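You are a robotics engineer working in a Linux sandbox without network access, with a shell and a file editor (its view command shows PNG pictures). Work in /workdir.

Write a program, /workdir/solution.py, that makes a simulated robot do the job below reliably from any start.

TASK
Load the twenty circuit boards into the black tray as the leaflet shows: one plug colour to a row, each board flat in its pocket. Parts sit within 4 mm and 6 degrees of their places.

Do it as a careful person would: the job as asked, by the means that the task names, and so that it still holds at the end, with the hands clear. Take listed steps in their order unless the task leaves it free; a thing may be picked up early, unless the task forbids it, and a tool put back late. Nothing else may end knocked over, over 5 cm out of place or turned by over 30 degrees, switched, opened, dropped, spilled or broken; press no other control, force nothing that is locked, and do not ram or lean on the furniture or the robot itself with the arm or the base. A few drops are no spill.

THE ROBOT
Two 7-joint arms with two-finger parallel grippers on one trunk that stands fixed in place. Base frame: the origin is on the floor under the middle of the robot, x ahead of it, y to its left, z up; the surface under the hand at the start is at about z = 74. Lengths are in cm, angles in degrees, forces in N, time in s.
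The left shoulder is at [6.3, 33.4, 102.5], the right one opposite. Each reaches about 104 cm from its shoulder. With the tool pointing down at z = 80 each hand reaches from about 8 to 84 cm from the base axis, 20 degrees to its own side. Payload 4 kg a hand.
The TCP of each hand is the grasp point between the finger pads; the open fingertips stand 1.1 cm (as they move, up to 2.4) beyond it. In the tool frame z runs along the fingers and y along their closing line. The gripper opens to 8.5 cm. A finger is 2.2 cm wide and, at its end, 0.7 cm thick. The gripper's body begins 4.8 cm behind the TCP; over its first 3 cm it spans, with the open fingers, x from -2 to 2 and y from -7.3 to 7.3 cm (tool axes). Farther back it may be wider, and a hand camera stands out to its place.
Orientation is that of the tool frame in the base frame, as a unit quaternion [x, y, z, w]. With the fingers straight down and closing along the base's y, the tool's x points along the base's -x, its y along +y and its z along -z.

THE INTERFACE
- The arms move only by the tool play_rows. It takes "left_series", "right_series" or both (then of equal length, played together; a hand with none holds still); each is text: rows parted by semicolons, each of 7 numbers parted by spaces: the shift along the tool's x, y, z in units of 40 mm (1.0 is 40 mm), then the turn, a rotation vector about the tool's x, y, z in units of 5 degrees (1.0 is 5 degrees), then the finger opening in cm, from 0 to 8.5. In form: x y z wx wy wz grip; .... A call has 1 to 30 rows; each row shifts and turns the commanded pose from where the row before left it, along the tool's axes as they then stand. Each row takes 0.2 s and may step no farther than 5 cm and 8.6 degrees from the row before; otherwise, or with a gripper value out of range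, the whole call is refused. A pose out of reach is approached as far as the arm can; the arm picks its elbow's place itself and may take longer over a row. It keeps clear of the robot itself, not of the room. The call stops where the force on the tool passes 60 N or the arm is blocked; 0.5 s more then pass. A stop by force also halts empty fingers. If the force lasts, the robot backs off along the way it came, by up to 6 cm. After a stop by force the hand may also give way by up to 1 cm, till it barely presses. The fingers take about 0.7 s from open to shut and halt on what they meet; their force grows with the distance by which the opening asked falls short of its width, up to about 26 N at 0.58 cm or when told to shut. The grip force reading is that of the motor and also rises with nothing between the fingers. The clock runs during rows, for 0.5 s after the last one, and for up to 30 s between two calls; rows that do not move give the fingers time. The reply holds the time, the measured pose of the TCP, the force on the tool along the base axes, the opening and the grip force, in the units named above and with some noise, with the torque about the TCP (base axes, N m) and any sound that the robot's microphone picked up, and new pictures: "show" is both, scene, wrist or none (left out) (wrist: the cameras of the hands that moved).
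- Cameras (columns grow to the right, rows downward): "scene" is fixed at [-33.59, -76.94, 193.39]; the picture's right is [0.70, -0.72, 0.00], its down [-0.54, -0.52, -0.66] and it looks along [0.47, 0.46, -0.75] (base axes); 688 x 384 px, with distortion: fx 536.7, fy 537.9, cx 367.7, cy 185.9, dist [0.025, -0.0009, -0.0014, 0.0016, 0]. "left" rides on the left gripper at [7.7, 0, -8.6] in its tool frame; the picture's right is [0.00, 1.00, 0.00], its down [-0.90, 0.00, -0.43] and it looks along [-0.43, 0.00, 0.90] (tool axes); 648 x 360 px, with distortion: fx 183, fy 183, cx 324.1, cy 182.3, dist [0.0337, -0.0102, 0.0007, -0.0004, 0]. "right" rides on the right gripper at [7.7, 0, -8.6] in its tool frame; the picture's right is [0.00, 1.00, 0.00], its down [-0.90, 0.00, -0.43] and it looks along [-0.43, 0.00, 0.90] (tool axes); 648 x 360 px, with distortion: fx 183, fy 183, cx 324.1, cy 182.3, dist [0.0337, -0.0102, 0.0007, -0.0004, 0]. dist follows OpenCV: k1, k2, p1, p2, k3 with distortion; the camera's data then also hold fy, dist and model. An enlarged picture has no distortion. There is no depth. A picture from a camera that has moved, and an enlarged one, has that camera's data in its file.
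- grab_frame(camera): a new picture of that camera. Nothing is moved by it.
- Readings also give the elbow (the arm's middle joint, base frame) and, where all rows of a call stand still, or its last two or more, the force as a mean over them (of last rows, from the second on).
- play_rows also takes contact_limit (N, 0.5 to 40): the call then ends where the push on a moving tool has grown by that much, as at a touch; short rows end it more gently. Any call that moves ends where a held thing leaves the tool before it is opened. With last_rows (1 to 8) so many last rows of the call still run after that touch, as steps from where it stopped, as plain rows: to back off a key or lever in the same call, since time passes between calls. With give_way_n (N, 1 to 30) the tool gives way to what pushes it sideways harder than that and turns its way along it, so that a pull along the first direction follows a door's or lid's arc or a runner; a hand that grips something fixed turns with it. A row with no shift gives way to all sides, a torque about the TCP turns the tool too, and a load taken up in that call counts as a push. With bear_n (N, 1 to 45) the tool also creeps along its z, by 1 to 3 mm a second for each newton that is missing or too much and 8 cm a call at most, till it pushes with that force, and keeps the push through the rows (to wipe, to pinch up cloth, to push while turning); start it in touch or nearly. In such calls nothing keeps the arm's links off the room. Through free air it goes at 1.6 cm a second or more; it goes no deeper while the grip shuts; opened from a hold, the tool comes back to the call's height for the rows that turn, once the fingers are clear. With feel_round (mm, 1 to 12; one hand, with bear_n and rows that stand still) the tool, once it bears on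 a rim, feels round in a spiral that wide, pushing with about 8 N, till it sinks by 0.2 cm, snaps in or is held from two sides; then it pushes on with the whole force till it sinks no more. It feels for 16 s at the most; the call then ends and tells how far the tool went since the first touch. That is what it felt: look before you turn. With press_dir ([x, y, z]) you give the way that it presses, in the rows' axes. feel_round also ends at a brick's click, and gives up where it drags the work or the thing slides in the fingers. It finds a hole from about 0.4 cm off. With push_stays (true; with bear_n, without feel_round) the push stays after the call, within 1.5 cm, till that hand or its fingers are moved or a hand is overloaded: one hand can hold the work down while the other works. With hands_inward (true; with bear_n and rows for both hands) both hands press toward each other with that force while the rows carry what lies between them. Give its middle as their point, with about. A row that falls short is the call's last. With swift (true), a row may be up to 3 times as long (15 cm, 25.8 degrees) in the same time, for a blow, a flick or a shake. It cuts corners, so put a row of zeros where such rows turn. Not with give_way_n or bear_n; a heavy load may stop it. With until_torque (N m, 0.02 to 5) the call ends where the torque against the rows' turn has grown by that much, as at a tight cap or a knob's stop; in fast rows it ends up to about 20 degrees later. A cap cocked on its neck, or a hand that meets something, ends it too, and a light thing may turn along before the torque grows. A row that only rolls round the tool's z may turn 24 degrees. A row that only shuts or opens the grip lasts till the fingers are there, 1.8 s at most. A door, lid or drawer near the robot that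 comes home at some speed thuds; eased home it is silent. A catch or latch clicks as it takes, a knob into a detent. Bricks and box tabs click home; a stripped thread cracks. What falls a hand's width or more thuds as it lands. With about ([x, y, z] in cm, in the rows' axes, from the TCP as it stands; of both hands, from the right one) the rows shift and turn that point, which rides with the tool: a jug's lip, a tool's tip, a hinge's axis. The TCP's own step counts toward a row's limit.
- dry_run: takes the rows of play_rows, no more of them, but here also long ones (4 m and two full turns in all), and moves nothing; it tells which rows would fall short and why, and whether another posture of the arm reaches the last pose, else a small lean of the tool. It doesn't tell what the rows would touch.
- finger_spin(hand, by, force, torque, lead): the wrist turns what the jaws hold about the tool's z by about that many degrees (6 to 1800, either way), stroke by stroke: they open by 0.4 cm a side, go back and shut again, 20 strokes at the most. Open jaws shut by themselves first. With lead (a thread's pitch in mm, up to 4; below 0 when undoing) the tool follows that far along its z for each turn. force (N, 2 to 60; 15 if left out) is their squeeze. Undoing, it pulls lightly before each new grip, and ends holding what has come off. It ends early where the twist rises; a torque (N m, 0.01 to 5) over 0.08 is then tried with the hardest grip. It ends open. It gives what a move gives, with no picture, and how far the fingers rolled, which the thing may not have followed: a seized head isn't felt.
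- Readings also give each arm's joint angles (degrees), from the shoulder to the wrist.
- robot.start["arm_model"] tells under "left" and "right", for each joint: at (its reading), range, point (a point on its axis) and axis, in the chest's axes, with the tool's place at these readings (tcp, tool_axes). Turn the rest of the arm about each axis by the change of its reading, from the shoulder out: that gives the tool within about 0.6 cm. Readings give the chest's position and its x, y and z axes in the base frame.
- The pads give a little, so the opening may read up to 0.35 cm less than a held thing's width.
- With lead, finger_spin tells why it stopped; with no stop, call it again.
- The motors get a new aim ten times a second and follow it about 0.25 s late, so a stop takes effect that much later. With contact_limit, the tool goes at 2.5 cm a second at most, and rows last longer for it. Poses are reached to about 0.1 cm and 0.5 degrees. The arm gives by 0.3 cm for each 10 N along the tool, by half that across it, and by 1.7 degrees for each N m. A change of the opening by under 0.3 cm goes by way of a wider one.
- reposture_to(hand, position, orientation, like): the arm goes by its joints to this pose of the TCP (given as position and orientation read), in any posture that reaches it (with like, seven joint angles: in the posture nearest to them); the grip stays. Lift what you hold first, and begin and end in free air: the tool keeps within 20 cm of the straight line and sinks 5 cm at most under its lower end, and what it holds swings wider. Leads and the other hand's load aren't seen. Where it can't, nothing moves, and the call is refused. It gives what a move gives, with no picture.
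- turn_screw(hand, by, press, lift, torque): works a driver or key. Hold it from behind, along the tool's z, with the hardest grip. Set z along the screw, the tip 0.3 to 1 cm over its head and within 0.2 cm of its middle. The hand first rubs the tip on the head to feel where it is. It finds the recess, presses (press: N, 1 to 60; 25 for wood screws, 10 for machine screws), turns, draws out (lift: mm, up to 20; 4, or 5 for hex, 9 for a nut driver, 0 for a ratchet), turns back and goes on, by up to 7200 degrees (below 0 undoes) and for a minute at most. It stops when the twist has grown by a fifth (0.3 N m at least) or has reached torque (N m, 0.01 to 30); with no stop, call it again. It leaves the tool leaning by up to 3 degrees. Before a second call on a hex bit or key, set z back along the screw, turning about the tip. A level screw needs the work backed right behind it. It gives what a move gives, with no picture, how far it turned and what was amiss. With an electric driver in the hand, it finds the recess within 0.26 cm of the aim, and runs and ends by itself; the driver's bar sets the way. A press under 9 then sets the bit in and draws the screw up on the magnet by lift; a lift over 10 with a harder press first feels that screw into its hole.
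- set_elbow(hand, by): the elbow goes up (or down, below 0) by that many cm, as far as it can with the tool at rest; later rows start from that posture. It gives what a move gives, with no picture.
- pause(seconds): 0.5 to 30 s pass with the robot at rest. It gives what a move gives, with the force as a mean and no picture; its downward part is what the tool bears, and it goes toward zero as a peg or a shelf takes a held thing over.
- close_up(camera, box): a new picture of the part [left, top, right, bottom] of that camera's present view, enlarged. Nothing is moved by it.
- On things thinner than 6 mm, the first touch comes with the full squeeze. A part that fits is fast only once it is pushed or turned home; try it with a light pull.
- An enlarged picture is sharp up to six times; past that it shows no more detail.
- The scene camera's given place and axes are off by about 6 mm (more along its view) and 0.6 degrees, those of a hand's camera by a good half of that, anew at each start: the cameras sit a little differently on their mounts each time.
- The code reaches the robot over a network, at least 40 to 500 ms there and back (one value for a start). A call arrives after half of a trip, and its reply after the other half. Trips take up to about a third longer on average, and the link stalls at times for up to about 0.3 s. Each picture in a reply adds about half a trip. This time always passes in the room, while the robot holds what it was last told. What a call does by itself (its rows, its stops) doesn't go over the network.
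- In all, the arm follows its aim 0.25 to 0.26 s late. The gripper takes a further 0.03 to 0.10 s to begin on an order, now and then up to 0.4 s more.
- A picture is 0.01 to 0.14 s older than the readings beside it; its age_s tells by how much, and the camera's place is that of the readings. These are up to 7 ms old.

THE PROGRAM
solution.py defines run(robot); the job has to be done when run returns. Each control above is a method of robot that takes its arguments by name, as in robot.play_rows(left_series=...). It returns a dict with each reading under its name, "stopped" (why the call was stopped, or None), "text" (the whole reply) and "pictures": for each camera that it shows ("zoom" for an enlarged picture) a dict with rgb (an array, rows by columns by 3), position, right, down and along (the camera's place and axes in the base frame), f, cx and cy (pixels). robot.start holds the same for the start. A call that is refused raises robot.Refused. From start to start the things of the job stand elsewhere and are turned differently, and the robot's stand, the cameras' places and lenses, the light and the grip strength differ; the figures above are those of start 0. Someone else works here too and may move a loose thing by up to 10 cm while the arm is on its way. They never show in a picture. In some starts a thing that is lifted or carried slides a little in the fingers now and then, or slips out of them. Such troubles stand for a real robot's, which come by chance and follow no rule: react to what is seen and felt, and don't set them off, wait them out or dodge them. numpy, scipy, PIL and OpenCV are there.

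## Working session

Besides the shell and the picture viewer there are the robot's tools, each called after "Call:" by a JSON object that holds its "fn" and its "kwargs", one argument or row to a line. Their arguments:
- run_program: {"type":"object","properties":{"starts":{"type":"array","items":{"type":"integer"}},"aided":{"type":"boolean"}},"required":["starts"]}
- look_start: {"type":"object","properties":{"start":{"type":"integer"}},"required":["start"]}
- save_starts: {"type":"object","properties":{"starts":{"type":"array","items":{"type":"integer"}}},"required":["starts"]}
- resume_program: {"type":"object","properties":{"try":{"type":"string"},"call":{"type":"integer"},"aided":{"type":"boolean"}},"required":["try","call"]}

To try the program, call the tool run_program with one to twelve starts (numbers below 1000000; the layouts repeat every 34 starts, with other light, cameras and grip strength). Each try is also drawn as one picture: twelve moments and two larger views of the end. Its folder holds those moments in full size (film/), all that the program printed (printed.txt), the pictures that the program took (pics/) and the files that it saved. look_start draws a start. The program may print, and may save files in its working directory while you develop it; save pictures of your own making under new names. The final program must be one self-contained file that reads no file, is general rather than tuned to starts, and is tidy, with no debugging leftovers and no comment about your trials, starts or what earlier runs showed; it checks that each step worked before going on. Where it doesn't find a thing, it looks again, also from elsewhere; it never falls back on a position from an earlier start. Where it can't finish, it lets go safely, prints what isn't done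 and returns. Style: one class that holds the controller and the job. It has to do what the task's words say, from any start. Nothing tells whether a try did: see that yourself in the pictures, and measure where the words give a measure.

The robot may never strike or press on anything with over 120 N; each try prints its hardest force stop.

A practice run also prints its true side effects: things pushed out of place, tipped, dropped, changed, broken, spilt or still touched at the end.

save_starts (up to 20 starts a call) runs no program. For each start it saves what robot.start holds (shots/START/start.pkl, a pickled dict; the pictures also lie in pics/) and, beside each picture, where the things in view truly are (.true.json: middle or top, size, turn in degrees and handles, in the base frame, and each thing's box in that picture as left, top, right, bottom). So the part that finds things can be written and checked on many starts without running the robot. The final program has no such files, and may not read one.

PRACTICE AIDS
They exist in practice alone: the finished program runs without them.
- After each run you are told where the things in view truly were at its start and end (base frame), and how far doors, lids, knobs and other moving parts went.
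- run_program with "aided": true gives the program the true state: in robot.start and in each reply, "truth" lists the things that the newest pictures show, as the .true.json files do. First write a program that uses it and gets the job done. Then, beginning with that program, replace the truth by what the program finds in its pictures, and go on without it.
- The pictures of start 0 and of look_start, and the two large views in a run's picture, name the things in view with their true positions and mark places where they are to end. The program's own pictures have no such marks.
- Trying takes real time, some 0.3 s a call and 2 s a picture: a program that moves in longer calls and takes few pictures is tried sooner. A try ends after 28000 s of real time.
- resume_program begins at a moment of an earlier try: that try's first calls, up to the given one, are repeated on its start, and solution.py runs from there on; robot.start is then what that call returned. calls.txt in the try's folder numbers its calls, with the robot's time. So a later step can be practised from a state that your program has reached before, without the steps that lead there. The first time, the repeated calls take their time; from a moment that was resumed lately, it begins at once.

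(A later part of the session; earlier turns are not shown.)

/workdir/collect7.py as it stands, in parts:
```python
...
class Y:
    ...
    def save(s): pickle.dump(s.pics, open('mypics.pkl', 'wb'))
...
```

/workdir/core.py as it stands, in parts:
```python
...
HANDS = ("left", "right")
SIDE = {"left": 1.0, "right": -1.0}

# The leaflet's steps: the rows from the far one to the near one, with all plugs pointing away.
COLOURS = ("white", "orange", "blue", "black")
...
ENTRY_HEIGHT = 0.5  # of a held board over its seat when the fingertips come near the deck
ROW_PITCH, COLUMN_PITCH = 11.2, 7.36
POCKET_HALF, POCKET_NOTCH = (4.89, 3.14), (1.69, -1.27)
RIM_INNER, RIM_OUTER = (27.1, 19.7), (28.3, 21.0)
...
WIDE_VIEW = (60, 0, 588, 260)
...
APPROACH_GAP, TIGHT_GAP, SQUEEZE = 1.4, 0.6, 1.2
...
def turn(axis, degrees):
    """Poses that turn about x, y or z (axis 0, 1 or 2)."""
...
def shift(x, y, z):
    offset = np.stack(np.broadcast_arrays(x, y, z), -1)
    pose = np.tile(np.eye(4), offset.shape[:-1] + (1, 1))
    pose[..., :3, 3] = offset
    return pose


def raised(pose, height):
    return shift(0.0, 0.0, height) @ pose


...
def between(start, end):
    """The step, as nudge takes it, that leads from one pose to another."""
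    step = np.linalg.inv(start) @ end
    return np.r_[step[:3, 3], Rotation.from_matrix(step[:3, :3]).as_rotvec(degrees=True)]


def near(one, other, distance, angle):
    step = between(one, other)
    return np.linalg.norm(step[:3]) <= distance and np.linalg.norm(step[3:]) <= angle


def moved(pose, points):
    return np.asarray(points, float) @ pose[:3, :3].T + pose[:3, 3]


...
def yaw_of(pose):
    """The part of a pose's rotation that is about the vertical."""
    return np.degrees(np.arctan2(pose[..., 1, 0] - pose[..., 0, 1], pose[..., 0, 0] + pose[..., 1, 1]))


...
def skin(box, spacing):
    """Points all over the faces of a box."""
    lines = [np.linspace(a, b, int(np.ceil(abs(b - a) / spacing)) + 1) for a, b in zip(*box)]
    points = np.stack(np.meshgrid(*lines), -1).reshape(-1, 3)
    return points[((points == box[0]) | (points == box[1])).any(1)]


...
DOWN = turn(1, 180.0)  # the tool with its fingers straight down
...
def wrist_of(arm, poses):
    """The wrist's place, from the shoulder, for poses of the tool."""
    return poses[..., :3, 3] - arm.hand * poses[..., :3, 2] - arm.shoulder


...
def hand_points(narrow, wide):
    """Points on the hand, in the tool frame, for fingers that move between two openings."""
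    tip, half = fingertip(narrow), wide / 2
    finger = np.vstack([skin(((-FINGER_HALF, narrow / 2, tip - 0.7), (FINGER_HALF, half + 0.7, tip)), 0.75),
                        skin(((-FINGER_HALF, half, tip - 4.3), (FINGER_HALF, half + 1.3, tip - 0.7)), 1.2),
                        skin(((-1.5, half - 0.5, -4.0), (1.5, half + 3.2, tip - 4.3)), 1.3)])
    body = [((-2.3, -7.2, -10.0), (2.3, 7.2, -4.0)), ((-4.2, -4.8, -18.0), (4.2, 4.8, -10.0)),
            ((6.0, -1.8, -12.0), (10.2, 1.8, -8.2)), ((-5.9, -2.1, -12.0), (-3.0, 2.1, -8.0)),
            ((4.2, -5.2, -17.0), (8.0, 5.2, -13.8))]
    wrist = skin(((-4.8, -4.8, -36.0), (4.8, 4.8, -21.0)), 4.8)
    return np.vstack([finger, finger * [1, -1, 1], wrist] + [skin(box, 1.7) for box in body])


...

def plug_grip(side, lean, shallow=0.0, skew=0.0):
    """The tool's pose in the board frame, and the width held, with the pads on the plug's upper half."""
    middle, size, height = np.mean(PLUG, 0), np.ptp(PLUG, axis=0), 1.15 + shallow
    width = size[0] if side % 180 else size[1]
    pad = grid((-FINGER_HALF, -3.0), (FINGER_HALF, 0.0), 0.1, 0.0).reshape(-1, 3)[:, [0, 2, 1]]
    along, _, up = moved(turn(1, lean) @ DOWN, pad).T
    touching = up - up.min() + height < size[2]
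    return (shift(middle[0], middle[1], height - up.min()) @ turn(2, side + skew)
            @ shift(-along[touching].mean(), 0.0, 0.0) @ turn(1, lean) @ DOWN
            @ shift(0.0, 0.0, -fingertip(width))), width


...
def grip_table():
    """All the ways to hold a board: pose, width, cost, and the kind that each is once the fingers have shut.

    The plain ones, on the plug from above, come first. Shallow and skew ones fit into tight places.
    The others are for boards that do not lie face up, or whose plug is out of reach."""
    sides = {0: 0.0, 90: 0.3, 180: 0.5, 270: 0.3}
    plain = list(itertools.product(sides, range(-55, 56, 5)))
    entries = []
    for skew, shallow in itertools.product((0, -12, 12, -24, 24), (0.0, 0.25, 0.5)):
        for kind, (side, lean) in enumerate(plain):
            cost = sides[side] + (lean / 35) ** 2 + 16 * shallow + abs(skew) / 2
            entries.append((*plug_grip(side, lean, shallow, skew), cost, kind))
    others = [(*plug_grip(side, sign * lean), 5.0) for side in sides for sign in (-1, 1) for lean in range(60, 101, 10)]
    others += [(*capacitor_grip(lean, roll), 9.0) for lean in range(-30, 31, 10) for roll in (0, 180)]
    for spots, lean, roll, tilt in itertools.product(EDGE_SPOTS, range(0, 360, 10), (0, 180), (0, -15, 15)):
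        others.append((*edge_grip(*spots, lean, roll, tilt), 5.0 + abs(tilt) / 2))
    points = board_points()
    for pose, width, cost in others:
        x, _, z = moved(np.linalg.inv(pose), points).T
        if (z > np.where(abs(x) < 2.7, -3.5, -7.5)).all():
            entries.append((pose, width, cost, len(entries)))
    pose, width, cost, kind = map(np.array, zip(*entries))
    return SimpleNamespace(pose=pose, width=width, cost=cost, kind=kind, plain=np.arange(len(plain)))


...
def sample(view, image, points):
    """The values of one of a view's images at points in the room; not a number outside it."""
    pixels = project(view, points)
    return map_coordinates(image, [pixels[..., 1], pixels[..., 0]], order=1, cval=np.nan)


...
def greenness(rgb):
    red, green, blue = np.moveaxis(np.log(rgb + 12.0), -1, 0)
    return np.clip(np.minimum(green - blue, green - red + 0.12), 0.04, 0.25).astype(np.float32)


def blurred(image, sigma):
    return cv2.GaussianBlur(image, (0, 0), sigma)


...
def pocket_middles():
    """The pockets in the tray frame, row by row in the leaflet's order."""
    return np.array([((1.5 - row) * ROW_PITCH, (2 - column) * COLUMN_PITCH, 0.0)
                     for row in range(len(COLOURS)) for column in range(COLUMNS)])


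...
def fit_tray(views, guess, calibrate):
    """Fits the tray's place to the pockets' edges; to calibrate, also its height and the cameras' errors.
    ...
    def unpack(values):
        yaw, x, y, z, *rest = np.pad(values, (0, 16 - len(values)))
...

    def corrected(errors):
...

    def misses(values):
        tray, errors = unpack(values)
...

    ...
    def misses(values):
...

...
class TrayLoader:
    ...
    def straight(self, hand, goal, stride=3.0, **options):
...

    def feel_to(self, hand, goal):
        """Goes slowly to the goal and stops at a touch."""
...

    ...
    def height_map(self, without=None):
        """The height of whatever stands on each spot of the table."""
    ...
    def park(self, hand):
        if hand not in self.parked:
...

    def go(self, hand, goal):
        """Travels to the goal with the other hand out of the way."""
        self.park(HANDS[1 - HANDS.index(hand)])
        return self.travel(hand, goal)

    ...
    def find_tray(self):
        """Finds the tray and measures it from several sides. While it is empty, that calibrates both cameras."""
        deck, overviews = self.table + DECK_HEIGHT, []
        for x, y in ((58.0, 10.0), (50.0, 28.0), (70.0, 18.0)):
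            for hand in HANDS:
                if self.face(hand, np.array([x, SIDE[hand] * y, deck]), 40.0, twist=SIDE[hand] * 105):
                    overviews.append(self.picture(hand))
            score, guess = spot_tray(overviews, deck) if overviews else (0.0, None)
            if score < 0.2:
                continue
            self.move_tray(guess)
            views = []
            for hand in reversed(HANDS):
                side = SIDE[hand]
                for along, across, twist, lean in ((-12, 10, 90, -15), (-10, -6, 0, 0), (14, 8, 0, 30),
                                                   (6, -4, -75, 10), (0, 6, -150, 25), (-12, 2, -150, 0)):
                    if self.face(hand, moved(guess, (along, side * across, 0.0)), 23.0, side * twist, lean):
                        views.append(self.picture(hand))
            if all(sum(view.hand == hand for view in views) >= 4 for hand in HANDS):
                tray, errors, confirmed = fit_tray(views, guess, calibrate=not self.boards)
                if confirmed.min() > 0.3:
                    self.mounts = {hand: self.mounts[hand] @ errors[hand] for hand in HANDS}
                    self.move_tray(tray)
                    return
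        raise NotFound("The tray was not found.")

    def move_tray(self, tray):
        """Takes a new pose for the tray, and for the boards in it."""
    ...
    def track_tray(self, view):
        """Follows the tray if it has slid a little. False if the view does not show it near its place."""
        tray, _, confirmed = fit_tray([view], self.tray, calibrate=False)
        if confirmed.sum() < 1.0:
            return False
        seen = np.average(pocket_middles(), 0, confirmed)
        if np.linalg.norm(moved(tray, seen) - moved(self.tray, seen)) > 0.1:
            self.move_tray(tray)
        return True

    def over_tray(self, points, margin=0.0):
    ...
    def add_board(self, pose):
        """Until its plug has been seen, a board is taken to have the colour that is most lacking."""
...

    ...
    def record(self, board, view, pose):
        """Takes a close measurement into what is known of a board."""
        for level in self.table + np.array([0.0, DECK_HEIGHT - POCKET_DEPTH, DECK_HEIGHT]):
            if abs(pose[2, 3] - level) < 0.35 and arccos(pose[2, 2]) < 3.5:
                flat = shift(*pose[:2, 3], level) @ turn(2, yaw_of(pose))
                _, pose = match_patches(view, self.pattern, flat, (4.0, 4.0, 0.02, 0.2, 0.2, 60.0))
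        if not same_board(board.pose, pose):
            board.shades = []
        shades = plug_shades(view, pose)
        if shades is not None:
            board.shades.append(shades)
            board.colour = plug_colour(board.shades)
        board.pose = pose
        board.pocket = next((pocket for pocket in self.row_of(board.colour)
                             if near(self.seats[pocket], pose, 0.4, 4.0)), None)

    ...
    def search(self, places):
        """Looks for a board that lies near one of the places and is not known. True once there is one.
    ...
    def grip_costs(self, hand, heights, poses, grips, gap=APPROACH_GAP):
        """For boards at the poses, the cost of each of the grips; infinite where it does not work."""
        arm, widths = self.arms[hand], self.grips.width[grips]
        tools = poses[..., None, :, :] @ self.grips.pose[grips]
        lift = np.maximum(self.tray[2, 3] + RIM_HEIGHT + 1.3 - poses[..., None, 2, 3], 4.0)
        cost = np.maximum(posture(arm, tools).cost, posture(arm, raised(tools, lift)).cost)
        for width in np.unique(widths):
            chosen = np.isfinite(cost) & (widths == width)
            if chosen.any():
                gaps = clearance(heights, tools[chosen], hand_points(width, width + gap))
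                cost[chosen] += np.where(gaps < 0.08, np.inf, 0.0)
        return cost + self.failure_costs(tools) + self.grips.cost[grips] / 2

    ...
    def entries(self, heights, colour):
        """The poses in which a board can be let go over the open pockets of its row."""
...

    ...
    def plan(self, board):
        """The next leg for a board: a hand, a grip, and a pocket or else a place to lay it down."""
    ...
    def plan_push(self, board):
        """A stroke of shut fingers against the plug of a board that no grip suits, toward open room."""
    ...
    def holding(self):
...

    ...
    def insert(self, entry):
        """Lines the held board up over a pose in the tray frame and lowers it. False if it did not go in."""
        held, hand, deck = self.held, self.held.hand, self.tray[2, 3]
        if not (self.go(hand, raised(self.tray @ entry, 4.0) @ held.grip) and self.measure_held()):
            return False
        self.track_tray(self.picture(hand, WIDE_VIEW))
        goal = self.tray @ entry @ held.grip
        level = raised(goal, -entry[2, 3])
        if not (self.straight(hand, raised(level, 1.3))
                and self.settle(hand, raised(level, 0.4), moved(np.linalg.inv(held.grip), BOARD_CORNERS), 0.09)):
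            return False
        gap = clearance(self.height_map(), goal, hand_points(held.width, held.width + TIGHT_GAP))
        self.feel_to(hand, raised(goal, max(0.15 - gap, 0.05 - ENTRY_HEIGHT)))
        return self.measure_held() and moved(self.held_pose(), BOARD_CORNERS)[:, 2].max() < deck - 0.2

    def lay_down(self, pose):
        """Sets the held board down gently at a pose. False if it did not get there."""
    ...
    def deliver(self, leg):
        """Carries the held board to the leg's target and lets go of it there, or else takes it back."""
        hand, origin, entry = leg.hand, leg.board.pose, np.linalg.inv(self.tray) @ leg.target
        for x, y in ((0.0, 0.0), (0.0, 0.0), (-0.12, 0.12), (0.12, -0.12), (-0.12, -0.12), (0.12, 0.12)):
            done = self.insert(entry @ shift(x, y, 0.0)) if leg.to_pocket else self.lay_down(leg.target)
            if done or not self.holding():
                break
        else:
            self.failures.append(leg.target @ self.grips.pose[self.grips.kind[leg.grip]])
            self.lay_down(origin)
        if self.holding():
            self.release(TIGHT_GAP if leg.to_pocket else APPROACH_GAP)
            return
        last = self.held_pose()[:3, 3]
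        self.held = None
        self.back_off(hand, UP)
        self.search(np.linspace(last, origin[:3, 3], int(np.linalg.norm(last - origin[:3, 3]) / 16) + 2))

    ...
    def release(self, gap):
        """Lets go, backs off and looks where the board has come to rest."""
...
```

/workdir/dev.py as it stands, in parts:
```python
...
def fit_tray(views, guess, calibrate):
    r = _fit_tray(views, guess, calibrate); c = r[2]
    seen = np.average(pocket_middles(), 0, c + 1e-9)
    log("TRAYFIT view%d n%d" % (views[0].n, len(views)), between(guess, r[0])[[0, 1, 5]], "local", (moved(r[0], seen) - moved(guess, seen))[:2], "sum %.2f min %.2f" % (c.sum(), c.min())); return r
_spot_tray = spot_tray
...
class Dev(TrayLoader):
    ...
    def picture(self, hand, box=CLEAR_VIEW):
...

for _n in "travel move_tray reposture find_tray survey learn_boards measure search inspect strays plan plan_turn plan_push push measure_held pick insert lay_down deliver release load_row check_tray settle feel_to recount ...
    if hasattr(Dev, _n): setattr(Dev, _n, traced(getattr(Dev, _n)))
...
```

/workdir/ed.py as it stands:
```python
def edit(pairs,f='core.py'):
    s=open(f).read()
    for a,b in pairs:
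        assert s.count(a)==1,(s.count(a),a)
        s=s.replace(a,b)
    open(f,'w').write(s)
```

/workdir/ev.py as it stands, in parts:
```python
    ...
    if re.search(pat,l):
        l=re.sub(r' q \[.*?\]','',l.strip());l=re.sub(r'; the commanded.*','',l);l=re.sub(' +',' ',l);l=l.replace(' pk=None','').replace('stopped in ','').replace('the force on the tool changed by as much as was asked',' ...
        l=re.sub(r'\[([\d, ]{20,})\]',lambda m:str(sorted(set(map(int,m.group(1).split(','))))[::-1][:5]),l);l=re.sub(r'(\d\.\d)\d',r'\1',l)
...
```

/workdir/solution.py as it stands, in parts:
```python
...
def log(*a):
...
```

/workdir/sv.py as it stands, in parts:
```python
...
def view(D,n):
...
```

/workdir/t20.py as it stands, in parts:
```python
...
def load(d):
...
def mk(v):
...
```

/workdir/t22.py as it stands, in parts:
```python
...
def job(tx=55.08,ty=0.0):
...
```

```bash
cd /workdir && sed -n '172,182p' runs/017_start27/log.txt | sed -E 's/ +/ /g' | cut -c1-330; cat > t23.py <<'EOF'
from t20 import *
import re,glob
for d in ['017_start31','017_start33','017_start28']:
    D,V=load(d);t=open(f'runs/{d}/log.txt').read();print(d)
    for n in map(int,re.findall(r'TRAYFIT view(\d+) n1 ',t)):
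        v=V[n];loc=between(D['tray'],v['camera'])[:3];tray,_,c=fit_tray([mk(v)],D['tray'],False);seen=np.average(pocket_middles(),0,c+1e-9)
        print(' ',n,v['hand'][0],'h%.0f'%loc[2],'y%.0f'%yaw_of(v['tool']@DOWN),(moved(tray,seen)-moved(D['tray'],seen))[:2],'%.1f'%c.sum(),end=';')
    print()
EOF
OMP_NUM_THREADS=1 python3 t23.py
```

```text
 travel left T(26.54 -32.95 81.80 y-174.0 t20.0)
 #124 t230.9 play_rows left rows17 [60.57 4.2 88.83] F [ 0.3 0.7 -0.6] o 8.52 g 0.1 q [ 34 44 4 71 8 58 -56] 
 #125 t235.9 play_rows left rows17 [ 26.59 -33.06 81.71] F [0.4 0.2 1. ] o 8.52 g 0.0 q [ 80 65 -6 43 26 73 -96] 
 =travel True 
 measure left <white P(28.35 -36.18 74.01 y96.0 t0.0) pk=None>
 fits view33 [55] P(28.23 -36.07 73.97 y97.3 t0.2)
 =measure True <white P(28.24 -36.06 74.00 y97.2 t0.0) pk=None>
 #127 t238.8 play_rows left rows2 [ 26.58 -33.07 81.76] F [0.1 0.2 0.2] o 3.2 g 0.0 q [ 80 65 -6 43 26 73 -96] 
 settle left T(26.36 -32.87 79.60 y-172.8 t20.0) [[0.00,0.00,2.00]] 0.15
 #128 t240.6 play_rows left rows4 [ 26.47 -32.88 80.19] F [-0.4 -0.2 -0.3] o 3.2 g 0.0 q [ 80 66 -5 45 26 71 -98] EXTRA left hand out of reach, approached as far as the arm can=row 4 (row 4: the arm would meet the other arm; short by 0.4 cm and 0.0 degrees)
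 #129 t241.8 play_rows left rows1 [ 26.46 -32.89 80.2 ] F [-0.7 0. 0.8] o 3.2 g 0.1 q [ 80 66 -5 45 26 71 -98] EXTRA left hand out of reach, approached as far as the arm can=row 1 (row 1: the arm would meet the other arm; short by 0.7 cm and 0.0 degrees)
017_start31
  41 r h12 y-1 [-0.12  0.05] 2.7;  47 l h11 y12 [-0.11 -0.07] 1.8;  53 r h11 y-0 [-0.11  0.04] 3.1;  59 r h9 y-0 [-0.15  0.04] 2.4;  65 r h8 y-0 [-0.13  0.04] 1.7;  68 r h8 y-0 [0.25 0.03] 1.2;  71 r h8 y-0 [0.19 0.02] 1.4;  77 r h14 y-1 [-0.09  0.03] 5.5;  83 r h14 y-0 [-0.09  0.02] 6.7;  89 l h13 y-1 [-0.07 -0.06] 4.6;  95 l h13 y-0 [-0.07 -0.06] 4.5;  101 l h14 y0 [-0.06 -0.03] 5.9;  121 l h15 y0 [-0.08 -0.07] 5.0;  127 l h16 y-0 [-0.04 -0.05] 6.1;  133 r h14 y-90 [-0.1   0.02] 6.0;  139 r h15 y0 [-0.09 -0.  ] 6.1;  145 r h14 y-0 [-0.11 -0.02] 6.6;  151 r h16 y-0 [-0.06  0.01] 3.8;  157 l h14 y0 [-0.08 -0.1 ] 5.1;  163 l h14 y-0 [-0.06 -0.11] 5.2;  169 l h15 y-0 [-0.06 -0.07] 5.4;  175 l h18 y-167 [-0.05 -0.05] 8.9;  192 l h22 y173 [0. 0.] 6.0;  198 l h22 y-175 [-0.02 -0.01] 7.8;  204 l h22 y180 [-0.02 -0.04] 7.2;  210 l h22 y173 [-0.01 -0.05] 5.2;
017_start33
  42 l h18 y90 [-0.04  0.17] 6.6;  47 l h28 y114 [-0.01  0.19] 8.8;  53 l h11 y-0 [0.02 0.17] 2.8;  59 r h12 y-0 [-0.2   0.17] 2.8;  66 r h13 y-1 [-0.23  0.16] 3.7;  72 r h13 y-1 [-0.24  0.14] 3.5;  78 r h14 y-0 [-0.21  0.17] 5.8;  84 r h9 y-0 [-0.23  0.09] 5.2;  90 l h14 y-0 [-0.01  0.17] 5.3;  96 r h13 y-0 [-0.22  0.14] 5.9;  102 l h16 y180 [-0.02  0.17] 6.6;  122 l h15 y-1 [-0.01  0.16] 5.2;  128 l h15 y-0 [-0.    0.16] 6.5;  134 r h14 y-90 [-0.05  0.2 ] 5.9;  140 r h15 y90 [-0.18 -0.02] 7.9;  146 r h15 y-0 [-0.21  0.11] 5.7;  152 r h14 y-1 [-0.21  0.15] 5.6;  158 l h13 y-90 [-0.04  0.1 ] 6.1;  164 l h15 y-0 [-0.02  0.13] 5.5;  170 l h15 y-1 [-0.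    0.15] 5.2;  176 l h18 y90 [-0.01  0.17] 4.5;  193 r h22 y177 [0.   0.03] 5.0;  199 r h22 y-179 [-0.01  0.03] 6.7;  205 r h22 y-173 [0.01 0.06] 7.2;  211 r h22 y-180 [-0.  0.] 5.3;
017_start28
  36 l h11 y12 [ 0.   -0.06] 1.9;  42 l h12 y0 [-0.03 -0.05] 2.9;  48 r h12 y0 [ 0.13 -0.02] 2.6;  54 r h11 y1 [ 0.17 -0.  ] 2.9;  60 r h10 y1 [ 0.19 -0.01] 2.1;  66 r h14 y0 [0.11 0.  ] 5.4;  72 r h14 y0 [ 0.12 -0.02] 5.9;  78 l h15 y-90 [-0.04 -0.01] 4.2;  84 l h14 y90 [ 0.02 -0.01] 7.6;  90 l h15 y0 [-0.01 -0.02] 6.7;  110 l h15 y0 [-0.01 -0.02] 5.9;  116 l h13 y0 [-0.03 -0.03] 7.7;  122 l h17 y-0 [-0.02 -0.01] 8.1;  128 r h15 y90 [0.13 0.13] 4.0;  134 r h15 y0 [0.14 0.02] 5.1;  140 r h16 y0 [ 0.1 -0. ] 4.6;  146 l h14 y90 [ 0. -0.] 3.2;  152 l h15 y0 [-0.   -0.02] 5.0;  158 l h15 y-0 [-0.01  0.01] 5.5;  164 l h15 y1 [-0.02  0.02] 4.6;  181 l h23 y173 [-0.02  0.01] 5.9;  187 l h23 y-175 [-0.02  0.04] 7.5;  193 l h23 y-180 [-0.02  0.04] 7.5;  199 l h23 y173 [-0.01  0.03] 5.5;
```

```bash
cd /workdir && python3 sv.py 2 330 runs/017_start31 65 68 47 175 && grep -n -B6 -A32 "TRAYFIT view65" runs/017_start31/log.txt | grep -v "travel\|settle\|measure_held$\|=feel_to\|=move" | sed -E 's/ q \[[^]]*\]//; s/ +/ /g; s/stopped in //; s/\(right hand\): the force.*/touch/' | cut -c1-150
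```

```text
461- #247 t457.0 play_rows right rows21 [79.69 13.23 85.02] F [ 0.5 0.2 -0.7] o 3.48 g 29.8 
464- fits view64 [44] P(77.12 12.30 81.34 y-0.5 t0.1)
465- =measure_held True P(77.12 12.30 81.34 y-0.5 t0.1) dgrip [-0.02 0.02 0.04 0.06 0.09 -0.01]
466: TRAYFIT view65 n1 [ 0.33 0.1 -0.35] local [0.37 0. ] sum 1.15 min 0.00
467- move_tray P(60.34 5.17 78.57 y-0.5 t0.0)
469- #250 t460.1 play_rows right rows4 [79.81 13.36 83.62] F [-0.3 0. 0.8] o 3.48 g 29.8 
471- #251 t461.9 play_rows right rows4 [79.67 13.35 82.55] F [-0.1 -0.2 -0.6] o 3.48 g 29.2 
472- #252 t463.4 play_rows right rows1 [79.82 13.21 82.7 ] F [1. 0.3 0.8] o 3.48 g 29.6 
473- #253 t464.5 play_rows right rows1 [79.76 13.29 82.73] F [-0.1 0. 0.2] o 3.48 g 29.3 
475- feel_to right T(79.77 13.31 81.20 y-0.3 t40.1)
476- #254 t466.6 play_rows right rows6 [79.83 13.34 82.28] F [0.2 0.5 0.8] o 3.48 g 30.1 STOP row 6 touch
479- fits view66 [44] P(77.25 12.42 78.57 y-0.3 t0.5)
480- =measure_held True P(77.25 12.42 78.57 y-0.3 t0.5) dgrip [-0.04 0.02 0. -0.05 -0.04 -0.05]
481- =insert False 
482- insert P(16.80 7.36 -1.00 y0.0 t0.0)
484- #257 t470.0 play_rows right rows6 [79.8 13.34 85.17] F [-0.1 -0.7 -0.7] o 3.48 g 30.3 
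487- fits view67 [44] P(77.15 12.44 81.57 y-0.7 t0.8)
488- =measure_held True P(77.15 12.44 81.57 y-0.7 t0.8) dgrip [ 0.01 -0. 0.05 0.15 -0.02 0.01]
489- TRAYFIT view68 n1 [ 0.04 -0. 0.01] local [ 0.03 -0. ] sum 1.15 min 0.00
490- #260 t473.2 play_rows right rows4 [79.84 13.29 83.58] F [ 0.1 -0.2 -0.8] o 3.48 g 29.5 
492- #261 t475.0 play_rows right rows4 [79.81 13.26 82.64] F [-0.1 0.7 0.2] o 3.48 g 30.1 
494- feel_to right T(79.80 13.30 81.20 y-0.2 t40.0)
495- #262 t476.9 play_rows right rows5 [79.82 13.31 82.28] F [-0.7 1. 0.8] o 3.48 g 29.3 STOP row 5 touch
498- fits view69 [44] P(77.26 12.39 78.57 y-0.2 t0.3)
```

View /workdir/v/a.png

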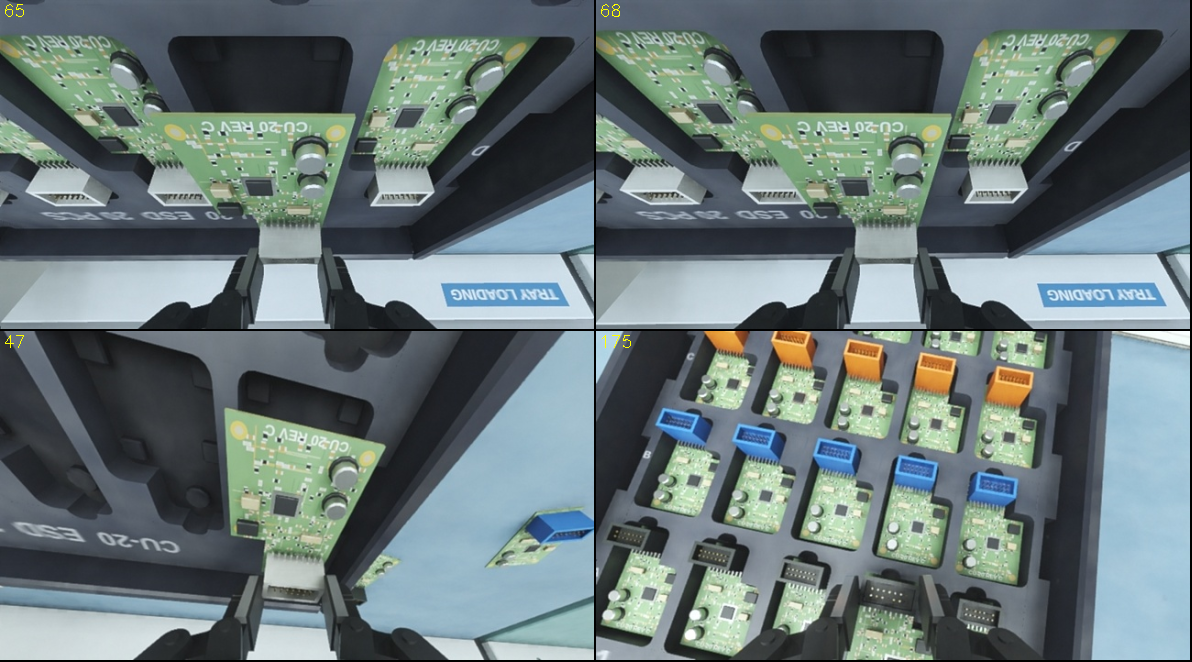

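```bash
cd /workdir && cat > e5.py <<'EOF'
from ed import edit
edit([
('''def find_edges(view''','''def board_mask(view):
    """Where a view shows a board's green, or the print between."""
    green = np.uint8(greenness(blurred(view.rgb, 1.5)) > 0.08)
    return cv2.morphologyEx(green, cv2.MORPH_CLOSE, np.ones((13, 13))).astype(np.float32)


def find_edges(view'''),
('''        green = blurred(np.float32(sample(view, greenness(blurred(view.rgb, 1.5)), ground) > 0.08), 2) > 0.25
''','''        green = blurred(np.nan_to_num(sample(view, board_mask(view), ground)), 2) > 0.25
'''),
('''    Gives the pose, these errors, and for each pocket the share of its outline that a view confirms."""
''','''    Gives the pose, these errors, and for each pocket how many points of its ends and of its sides agree."""
'''),
('''    values = np.zeros(16 if calibrate else 3)
''','''    images = [np.where(board_mask(view) > 0, np.nan, view.grey) for view in views]
    values = np.zeros(16 if calibrate else 3)
'''),
('''        edges = [find_edges(view, view.grey, tray, marks, normals, reach, 20) for view in corrected(errors)]
''','''        edges = [find_edges(*seen, tray, marks, normals, reach, 20) for seen in zip(corrected(errors), images)]
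'''),
('''    return (*unpack(values), confirmed.reshape(len(middles), -1).mean(1))
''','''    return (*unpack(values), (confirmed[:, None] * abs(normals[:, :2])).reshape(len(middles), -1, 2).sum(1))
'''),
])
EOF
python3 e5.py; cat > t23.py <<'EOF'
from t20 import *
import re,glob
rng=np.random.default_rng(0);R=[]
for d in sorted(glob.glob('runs/017_*')):
    D,V=load(d[5:]);t=open(f'{d}/log.txt').read();print(d[5:],end=' ')
    for n in map(int,re.findall(r'TRAYFIT view(\d+) n1 ',t)):
        v=mk(V[n]);h=between(D['tray'],v.camera)[2];tray,_,c=fit_tray([v],D['tray'],False);seen=np.average(pocket_middles(),0,c.sum(1)+1e-9)
        t2,_,c2=fit_tray([v],D['tray']@shift(*rng.uniform(-.4,.4,2),0),False)
        a=rng.uniform(0,6.28);r=rng.uniform(2,10);t3,_,c3=fit_tray([v],D['tray']@shift(r*np.cos(a),r*np.sin(a),0),False)
        e=lambda T:np.linalg.norm(moved(T,seen)-moved(D['tray'],seen))
        R.append((h,c.sum(0).min(),e(tray),c2.sum(0).min(),e(t2),c3.sum(0).min(),e(t3)))
        print('%d'%R[-1][1],end=' ')
    for m in re.findall(r'TRAYFIT view(\d+) n(1\d) ',t)[1:3]:
        tray,_,c=fit_tray([mk(v) for v in V[int(m[0]):int(m[0])+int(m[1])]],D['tray']@shift(.3,-.3,0)@turn(2,.5),False);print('| min',c.sum(1).min(),between(D['tray'],tray)[[0,1,5]],end='')
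    print()
R=np.array(R);np.save('r23.npy',R)
print(R[(R[:,2]>0.26)|(R[:,4]>0.26)][:,:5]);print('gross',np.sort(R[R[:,6]>.5,5])[::-1][:60])
EOF
OMP_NUM_THREADS=1 python3 t23.py
```

```text
017_start24 18 26 23 23 15 35 26 38 39 38 31 44 45 45 38 24 45 35 24 28 42 45 44 39 31 | min 11.0 [-0.02  0.11 -0.09]| min 11.0 [-0.02  0.11 -0.1 ]
017_start27 28 32 33 30 14 12 39 36 39 30 26 38 34 39 29 42 30 43 17 20 19 23 38 35 34 24 | min 10.0 [-0.1  -0.03 -0.02]| min 7.0 [-0.09 -0.02 -0.02]
017_start28 14 21 22 21 3 39 36 25 40 23 43 44 41 20 21 19 16 25 23 12 40 33 42 23 | min 6.0 [-0.01  0.03 -0.02]| min 9.0 [-0.01  0.02 -0.03]
017_start29 105 33 29 22 14 47 45 43 34 38 36 43 47 24 28 24 20 33 36 47 45 49 34 48 46 48 36 44 46 44 36 | min 10.0 [0.1  0.14 0.03]| min 11.0 [0.1  0.14 0.03]
017_start30 22 29 23 52 17 26 36 32 34 27 35 39 50 32 24 30 26 31 22 16 35 35 36 25 | min 11.0 [-0.12  0.01  0.03]| min 7.0 [-0.11  0.03 -0.  ]
017_start31 26 13 27 18 11 11 11 41 50 37 33 31 34 36 29 34 33 23 36 31 25 29 43 46 45 31 | min 11.0 [-0.07 -0.03  0.03]| min 11.0 [-0.08 -0.02  0.02]
017_start32 47 33 21 19 6 26 36 48 25 34 35 42 43 20 22 19 24 24 17 14 21 24 24 14 | min 8.0 [-0.02 -0.09 -0.02]| min 6.0 [-0.02 -0.1  -0.  ]
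017_start33 47 64 23 25 28 19 40 31 39 34 50 31 42 27 30 25 40 31 34 22 16 26 23 21 12 | min 10.0 [-0.01  0.16  0.01]| min 9.0 [-0.    0.15  0.02]
[[    9.97     3.       1.83    17.       0.2 ]
 [   16.75    47.       0.27    47.       0.27]
 [    8.44    11.       0.17     5.       0.51]
 [   16.66    14.       0.08     0.   32735.77]
 [   22.94    14.       0.01    11.       1.95]
 [   12.5     25.       0.26    25.       0.26]
 [   12.7     28.       0.28    28.       0.28]
 [   12.58    19.       0.28    19.       0.28]
 [   13.98    40.       0.27    40.       0.27]
 [   14.04    40.       0.26    40.       0.26]
 [   22.3     21.       0.06     0.   49087.3 ]]
gross [42. 37. 36. 36. 33. 29. 26. 23. 22. 20. 18. 17. 16. 15. 14. 13. 13. 12. 12. 12. 11. 11. 11. 11. 11. 10. 10. 10. 10. 10. 10. 10. 10. 10. 10. 10. 10. 10. 10. 10. 10.  9.  9.  9.  9.  9.  9.  9.  9.
  9.  9.  8.  8.  8.  8.  8.  8.  8.  8.  8.]
```

```bash
cd /workdir && cat > e6.py <<'EOF'
from ed import edit
edit([
('np.where(board_mask(view) > 0, np.nan, view.grey)','np.where(board_mask(view) > 0, 255.0, view.grey)'),
('''    for reach in (1.2, 0.8, 0.5, 0.3, 0.15, 0.15):
        tray, errors''','''    for reach in (1.2, 0.8, 0.5, 0.3, 0.15, 0.15)[0 if len(views) > 1 else 1:]:
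        tray, errors'''),
('np.concatenate(misses(v) + [v[4:]])','np.concatenate(misses(v) + [v])'),
])
EOF
python3 e6.py; OMP_NUM_THREADS=1 python3 t23.py
```

```text
017_start24 18 26 23 24 17 36 38 47 49 42 39 45 49 53 46 41 49 41 35 31 59 50 50 51 40 | min 13.0 [-0.02  0.11 -0.09]| min 13.0 [-0.03  0.11 -0.09]
017_start27 28 32 36 37 19 13 42 48 52 40 35 45 35 45 33 55 51 47 22 25 31 45 49 53 49 39 | min 13.0 [-0.1  -0.03 -0.02]| min 13.0 [-0.11 -0.02 -0.02]
017_start28 14 26 23 23 20 42 49 26 46 49 44 49 48 21 39 32 15 35 39 28 48 49 49 39 | min 10.0 [-0.01  0.03 -0.03]| min 13.0 [-0.02  0.02 -0.03]
017_start29 107 37 31 25 14 51 50 54 36 46 38 48 65 30 42 24 22 41 45 50 57 58 40 53 57 58 40 50 57 53 41 | min 13.0 [0.1  0.14 0.03]| min 14.0 [0.1  0.14 0.03]
017_start30 22 31 23 52 18 35 46 40 46 53 37 44 55 46 43 36 27 41 39 33 51 50 49 38 | min 14.0 [-0.12  0.01  0.03]| min 12.0 [-0.12  0.03  0.01]
017_start31 26 13 29 19 12 14 12 42 52 38 39 49 40 40 40 46 52 27 36 38 40 55 48 54 50 39 | min 13.0 [-0.08 -0.03  0.04]| min 14.0 [-0.08 -0.02  0.03]
017_start32 47 38 21 21 11 29 45 54 35 45 35 51 51 25 34 22 29 34 30 32 39 50 46 37 | min 11.0 [-0.02 -0.09 -0.01]| min 12.0 [-0.02 -0.09 -0.01]
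017_start33 47 65 25 26 31 30 43 33 40 44 60 37 53 32 38 47 44 35 41 40 20 43 49 50 38 | min 12.0 [-0.01  0.16  0.01]| min 12.0 [-0.01  0.15  0.03]
[[16.75 51.    0.27 51.    0.27]
 [12.5  26.    0.26 26.    0.26]
 [12.7  31.    0.28 31.    0.28]
 [12.58 30.    0.29 29.    0.29]
 [13.98 43.    0.27 43.    0.27]
 [12.52 44.    0.26 44.    0.26]
 [14.04 44.    0.26 44.    0.26]]
gross [27. 21. 21. 20. 19. 19. 19. 19. 18. 18. 18. 17. 17. 17. 16. 16. 15. 15. 15. 15. 15. 14. 14. 14. 14. 13. 13. 13. 13. 13. 13. 12. 12. 12. 12. 12. 12. 12. 12. 12. 12. 12. 11. 11. 11. 11. 11. 11. 10.
 10. 10. 10. 10. 10. 10. 10. 10. 10. 10. 10.]
```

```bash
cd /workdir && cat > e7.py <<'EOF'
from ed import edit
edit([
('''    for reach in (1.2, 0.8, 0.5, 0.3, 0.15, 0.15)[0 if len(views) > 1 else 1:]:
''','''    for reach in (1.2 if len(views) > 1 else 0.8, 0.8, 0.5, 0.3, 0.15, 0.15):
'''),
('''                if confirmed.min() > 0.3:''','''                if confirmed.sum(1).min() >= 7:'''),
('''        if confirmed.sum() < 1.0:
            return False
        seen = np.average(pocket_middles(), 0, confirmed)
        if np.linalg.norm(moved(tray, seen) - moved(self.tray, seen)) > 0.1:
            self.move_tray(tray)
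        return True
''','''        if confirmed.sum(0).min() < 18:
            return False
        self.move_tray(tray)
        return True
'''),
('''        self.track_tray(self.picture(hand, WIDE_VIEW))
        goal = self.tray @ entry @ held.grip
        level = raised(goal, -entry[2, 3])
        if not (self.straight(hand, raised(level, 1.3))
''','''        tray_seen = self.track_tray(self.picture(hand, WIDE_VIEW))
        goal = self.tray @ entry @ held.grip
        level = raised(goal, -entry[2, 3])
        if not ((self.straight(hand, raised(level, 1.3)) if tray_seen else self.feel_to(hand, raised(level, 0.6)))
'''),
('''            self.lay_down(origin)
        if self.holding():
            self.release(TIGHT_GAP if leg.to_pocket else APPROACH_GAP)
            return
''','''            self.lay_down(origin)
        if self.holding():
            self.release(TIGHT_GAP if leg.to_pocket else APPROACH_GAP)
            if leg.to_pocket and not done:
                self.find_tray()
            return
'''),
('''                             if near(self.seats[pocket], pose, 0.4, 4.0)), None)''',
 '''                             if (abs(between(self.seats[pocket], pose)) < SEATED).all()), None)'''),
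('''ROW_PITCH, COLUMN_PITCH = 11.2, 7.36
''','''SEATED = (0.5, 0.5, 0.3, 3.0, 3.0, 5.0)  # how far from its seat a board on a pocket's floor can be measured
ROW_PITCH, COLUMN_PITCH = 11.2, 7.36
'''),
('''SIDE = {"left": 1.0, "right": -1.0}
''','''SIDE = {"left": 1.0, "right": -1.0}
OTHER = {"left": "right", "right": "left"}
'''),
('self.park(HANDS[1 - HANDS.index(hand)])','self.park(OTHER[hand])'),
('''        for width in np.unique(widths):
''','''        from_other = np.linalg.norm(wrist_of(self.arms[OTHER[hand]], tools), axis=-1)
        cost += (np.maximum(30.0 - from_other, 0.0) / 4) ** 2
        for width in np.unique(widths):
'''),
('''skin(((-1.5, half - 0.5, -4.0), (1.5''','''skin(((-1.5, half - 0.5, -4.7), (1.5'''),
('''    body = [((-2.3, -7.2, -10.0), (2.3, 7.2, -4.0)), ((-4.2, -4.8, -18.0), (4.2, 4.8, -10.0)),
            ((6.0, -1.8, -12.0), (10.2, 1.8, -8.2)), ((-5.9, -2.1, -12.0), (-3.0, 2.1, -8.0)),
            ((4.2, -5.2, -17.0), (8.0, 5.2, -13.8))]
''','''    body = [((-2.1, -7.3, -7.8), (2.1, 7.3, -4.6)), ((-2.3, -7.2, -10.0), (2.3, 7.2, -7.8)),
            ((-4.2, -4.8, -18.0), (4.2, 4.8, -10.0)), ((-5.9, -2.1, -12.0), (-3.0, 2.1, -8.0)),
            ((6.0, -1.8, -12.0), (10.2, 1.8, -8.2)), ((4.2, -5.2, -17.0), (8.0, 5.2, -13.8))]
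'''),
('def plug_grip(side, lean, shallow=0.0, skew=0.0):','def plug_grip(side, lean, shallow=0.0, skew=0.0, aside=0.0):'),
('''    width = size[0] if side % 180 else size[1]
''','''    width, length = size[:2] if side % 180 else size[1::-1]
'''),
('@ shift(-along[touching].mean(), 0.0, 0.0)','@ shift(aside * length - along[touching].mean(), 0.0, 0.0)'),
('Shallow and skew ones fit into tight places.','Shallow, skew and off-centre ones suit tight places.'),
('''    for skew, shallow in itertools.product((0, -12, 12, -24, 24), (0.0, 0.25, 0.5)):
        for kind, (side, lean) in enumerate(plain):
            cost = sides[side] + (lean / 35) ** 2 + 16 * shallow + abs(skew) / 2
            entries.append((*plug_grip(side, lean, shallow, skew), cost, kind))
''','''    variants = ((0, 0.0), (-12, 0.0), (12, 0.0), (-24, 0.0), (24, 0.0), (0, -0.3), (0, 0.3))
    for (skew, aside), shallow in itertools.product(variants, (0.0, 0.25, 0.5)):
        for kind, (side, lean) in enumerate(plain):
            cost = sides[side] + (lean / 35) ** 2 + 16 * shallow + abs(skew) / 2 + 20 * abs(aside)
            entries.append((*plug_grip(side, lean, shallow, skew, aside), cost, kind))
'''),
('for lean in range(-30, 31, 10) for roll in (0, 180)]','for lean in range(-40, 41, 5) for roll in (0, 180)]'),
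])
edit([('seen = np.average(pocket_middles(), 0, c + 1e-9)','seen = np.average(pocket_middles(), 0, c.sum(1) + 1e-9)'),('(c.sum(), c.min())','(c.sum(0).min(), c.sum(1).min())'),('travel move_tray ','travel ')],f='dev.py')
EOF
python3 e7.py; OMP_NUM_THREADS=1 python3 t22.py | head -8; cat > t24.py <<'EOF'
from t22 import *
for tx,ty in ((55,0),(55,5),(60,5),(65,0)):
    print('tray',tx,ty)
    for dx,dy in ((34.5,0),(34.5,13),(36,19),(38,13),(41,19),(34,24),(30,27.5),(24,27.5),(36,29),(41,35)):
        if tx+dx>98: continue
        s=''
        for yaw in range(0,360,15):
            J=job(tx,ty) if yaw==0 else J;J.boards=[];b=J.add_board(shift(tx+dx,ty+dy,74.05)@turn(2,float(yaw)))
            H=J.height_map(without=b);c=min(J.grip_costs(h,H,b.pose,slice(None),TIGHT_GAP).min() for h in HANDS)
            s+='%3.0f'%c if np.isfinite(c) else ('  p' if np.isfinite(J.plan_push(b).cost) else '  X')
        print(' %5.1f %5.1f'%(tx+dx,ty+dy),s)
EOF
OMP_NUM_THREADS=1 python3 t24.py
```

```text
[   0.14 1893.      2.    -20.     20.     72.51   73.65     inf   19.18   66.56  166.17]
[   0.14 1579.      0.     20.     17.     72.51   73.65     inf   19.18   66.57  -13.83]
[  0.14 789.     2.   -20.     8.    72.44  73.58    inf  19.81  68.06 151.03]
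[  0.14 751.     0.    20.     8.    72.44  73.58    inf  19.81  68.07 -28.97]
[  0.14 237.     2.   -20.     2.    71.97  73.12   2.    23.77  62.51 166.8 ]
[  0.14 199.     0.    20.     2.    71.97  73.12   0.66  23.77  60.31  -5.64]
[  -0.11 1801.      2.    -20.     19.     72.4    73.52    2.67   20.12   66.02  165.69]
[  -0.11 1487.      0.     20.     16.     72.4    73.52    0.99   20.12   62.18   -5.53]
tray 55 0
  89.5   0.0   X  X  X  X  7  6  4  X  X  X  X  X  X  X  X  X  X  X  1  8  X  X  X  X
  89.5  13.0   X  X  X  7  4  4  1  X  X  X  X  X  X  X  X  X  X  4  1  4  X  X  X  X
  91.0  19.0   1  4  5  1  3  1  1  1  1  9  X  X  4  8  7  X  7  1  1  X  7  4  1  1
  93.0  13.0   1  7  7  4  4  4  1  1  7  X  6  4  1  4  7  X  X  X  X  X  8  4  2  2
  96.0  19.0   2  2  5  4  1  1  1  4  4  4  1  4  X  X  7  4  1  1  1  2  7  5  2  2
  89.0  24.0   1  1  4  1  1  1  0  0  1  0  3  6  7  4  2  X  X  4  1  1  5  4  1  1
  85.0  27.5   1  0  0  1  0  0  0  0  0  0  0  0  1  2  1  0  4  9  7  1  1  1  0  1
  79.0  27.5   0  0  0  0  0  0  0  0  0  0  0  0  0  0  0  0  4  7  4  1  0  0  0  0
  91.0  29.0   1  1  1  2  1  1  1  1  1  1  0  0  1  0  2  1  1  1  1  1  1  2  1  1
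  96.0  35.0   2  1  2  5  2  1  1  1  1  1  1  1  1  1  1  2  1  1  1  1  2  7  3  1
tray 55 5
  89.5   5.0   X  X  X  X  7  4  1  X  X  X  X  X  X  X  X  X  X  X  1  X  X  X  X  X
  89.5  18.0   X 10  7  7  4  4  1  X  X  X  X  5  X  X  X  X 11  4  1  1  7  X  5  X
  91.0  24.0   1  1  5  1  3  1  1  1  1  9 11  8  3  7  7  X  7  1  1  7  7  4  1  1
  93.0  18.0   1  4  7  4  4  4  1  1  4  X  6  3  0  4  7  7  X  4  4  X  7  4  1  1
  96.0  24.0   2  2  4  4  1  1  1  1  5  4  1  3  3  X  7  4  1  1  1  1  5  5  2  2
  89.0  29.0   1  1  4  1  1  1  0  0  0  0  3  5  8  4  3  p  p  4  1  1  4  4  1  1
  85.0  32.5   1  0  0  1  0  0  0  0  0  0  0  0  0  4  1  0  4  9  7  1  1  1  0  0
  79.0  32.5   0  0  0  0  0  0  0  0  0  0  0  0  0  0  0  0  4  7  4  1  0  0  0  0
  91.0  34.0   1  1  1  1  1  1  1  1  1  1  0  0  1  0  1  1  1  1  1  1  1  2  1  1
  96.0  40.0   2  1  1  4  2  1  1  1  1  1  1  1  1  1  1  2  1  1  1  1  2  5  3  1
tray 60 5
  94.5   5.0   X  X  X  X  X  X  X  X  X  X  X  X  X  X  X  X  X  X  X  X  X  X  X  X
  94.5  18.0   X  X  X  X  X  6  4  X  X  X  X  X  X  X  X  X  X  X  1  X  X  X  X  X
  96.0  24.0   X  X  X  9  6  4  6  X  X  X  X  X  X  X  X  X  9  4  4  X  X  X  X  X
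  98.0  18.0   X  X  X  X  X  X  4  X  9  X  9  6  4  X  X  X  X  X  X  X  X  X  X  X
  94.0  29.0   1  4  7  4  1  1  4  1  4  1  4  p  X  X  X  X  X  X  X  X  X  5  5  1
  90.0  32.5   1  1  1  2  1  1  1  0  1  1  0  0  4  7  2  1  4  9  X  4  5  1  1  1
  84.0  32.5   1  0  0  1  0  0  0  0  0  0  0  0  0  2  0  0  4  9  7  4  1  1  0  0
  96.0  34.0   2  1  2  5  2  1  1  1  1  2  1  1  4  1  4  2  1  4  1  4  7  7  2  1
tray 65 0
  95.0  27.5   1  4  7  4  1  1  1  1  3  1  1  1  7  8  4  1  4  9  X  X  8  5  1  1
  89.0  27.5   1  4  3  1  1  1  0  0  0  0  0  0  4  4  1  1  4  9  p  7  4  1  1  1
```

```bash
cd /workdir && cat > t25.py <<'EOF'
from t22 import *
import glob,re
rng=np.random.default_rng(0);done=set()
for f in sorted(glob.glob('runs/01[2-7]*/log.txt'))[::-1]:
    s=int(re.search(r'start(\d+)',f)[1])%34
    if s in done: continue
    done.add(s);t=open(f).read();tx,ty=map(float,re.search(r'tray P\((\S+) (\S+)',t).groups());J=None
    ex,ey=map(float,re.search(r'tray P.*\[P\((\S+) (\S+)',t).groups())
    for c,x,y,yaw in re.findall(r'  board <(\w+) P\((\S+) (\S+) \S+ y(\S+)',t):
        x,y,yaw=float(x),float(y),float(yaw)
        if x>84:
            J=J or job(tx,ty);J.easels=[shift(ex,ey,74.05)];out=[]
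            for k in range(12):
                J.boards=[];b=J.add_board(shift(x+rng.uniform(-.3,.3),y+rng.uniform(-.3,.3),74.05)@turn(2,yaw+rng.uniform(-4,4)));b.colour=c
                H=J.height_map(without=b);out.append(min(J.grip_costs(h,H,b.pose,slice(None),TIGHT_GAP).min() for h in HANDS))
            print(s,c,x,y,yaw,np.round(out),'%.1f'%J.plan(b).cost)
print(sorted(set(range(34))-done))
EOF
OMP_NUM_THREADS=1 python3 t25.py
```

```text
33 black 85.61 28.1 66.0 [0. 0. 0. 0. 0. 0. 0. 0. 0. 0. 0. 0.] 0.8
31 black 91.26 31.66 -12.0 [3. 4. 4. 4. 4. 4. 4. 4. 4. 4. 4. 4.] 6.2
29 black 90.89 18.78 174.0 [inf inf inf inf inf inf inf inf inf inf inf inf] inf
26 black 92.51 28.76 -126.0 [1. 1. 1. 1. 1. 1. 1. 1. 1. 1. 1. 1.] 1.6
19 black 96.44 31.66 -174.0 [3. 3. 4. 1. 3. 1. 1. 1. 1. 1. 1. 3.] 3.5
18 black 89.83 13.33 78.0 [4. 1. 4. 4. 1. 4. 2. 1. 1. 4. 1. 4.] 4.2
15 black 86.92 25.95 180.0 [0. 0. 0. 0. 0. 0. 0. 0. 0. 0. 0. 0.] 0.4
9 white 84.5 46.76 -90.0 [0. 0. 0. 0. 3. 0. 0. 3. 3. 3. 3. 3.] 7.2
7 white 93.19 48.86 -126.0 [1. 1. 1. 1. 1. 1. 1. 1. 2. 1. 1. 1.] 5.6
4 black 88.27 41.67 114.0 [0. 0. 0. 0. 0. 0. 0. 0. 0. 0. 0. 0.] 0.8
4 white 96.07 28.87 114.0 [1. 1. 1. 1. 1. 1. 1. 1. 1. 1. 1. 1.] 5.3
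22 black 96.07 39.21 -150.0 [7. 7. 7. 7. 7. 7. 7. 7. 7. 7. 8. 7.] 8.3
3 black 85.37 49.05 -120.0 [1. 1. 0. 0. 1. 0. 1. 0. 1. 0. 0. 0.] 1.0
[]
```

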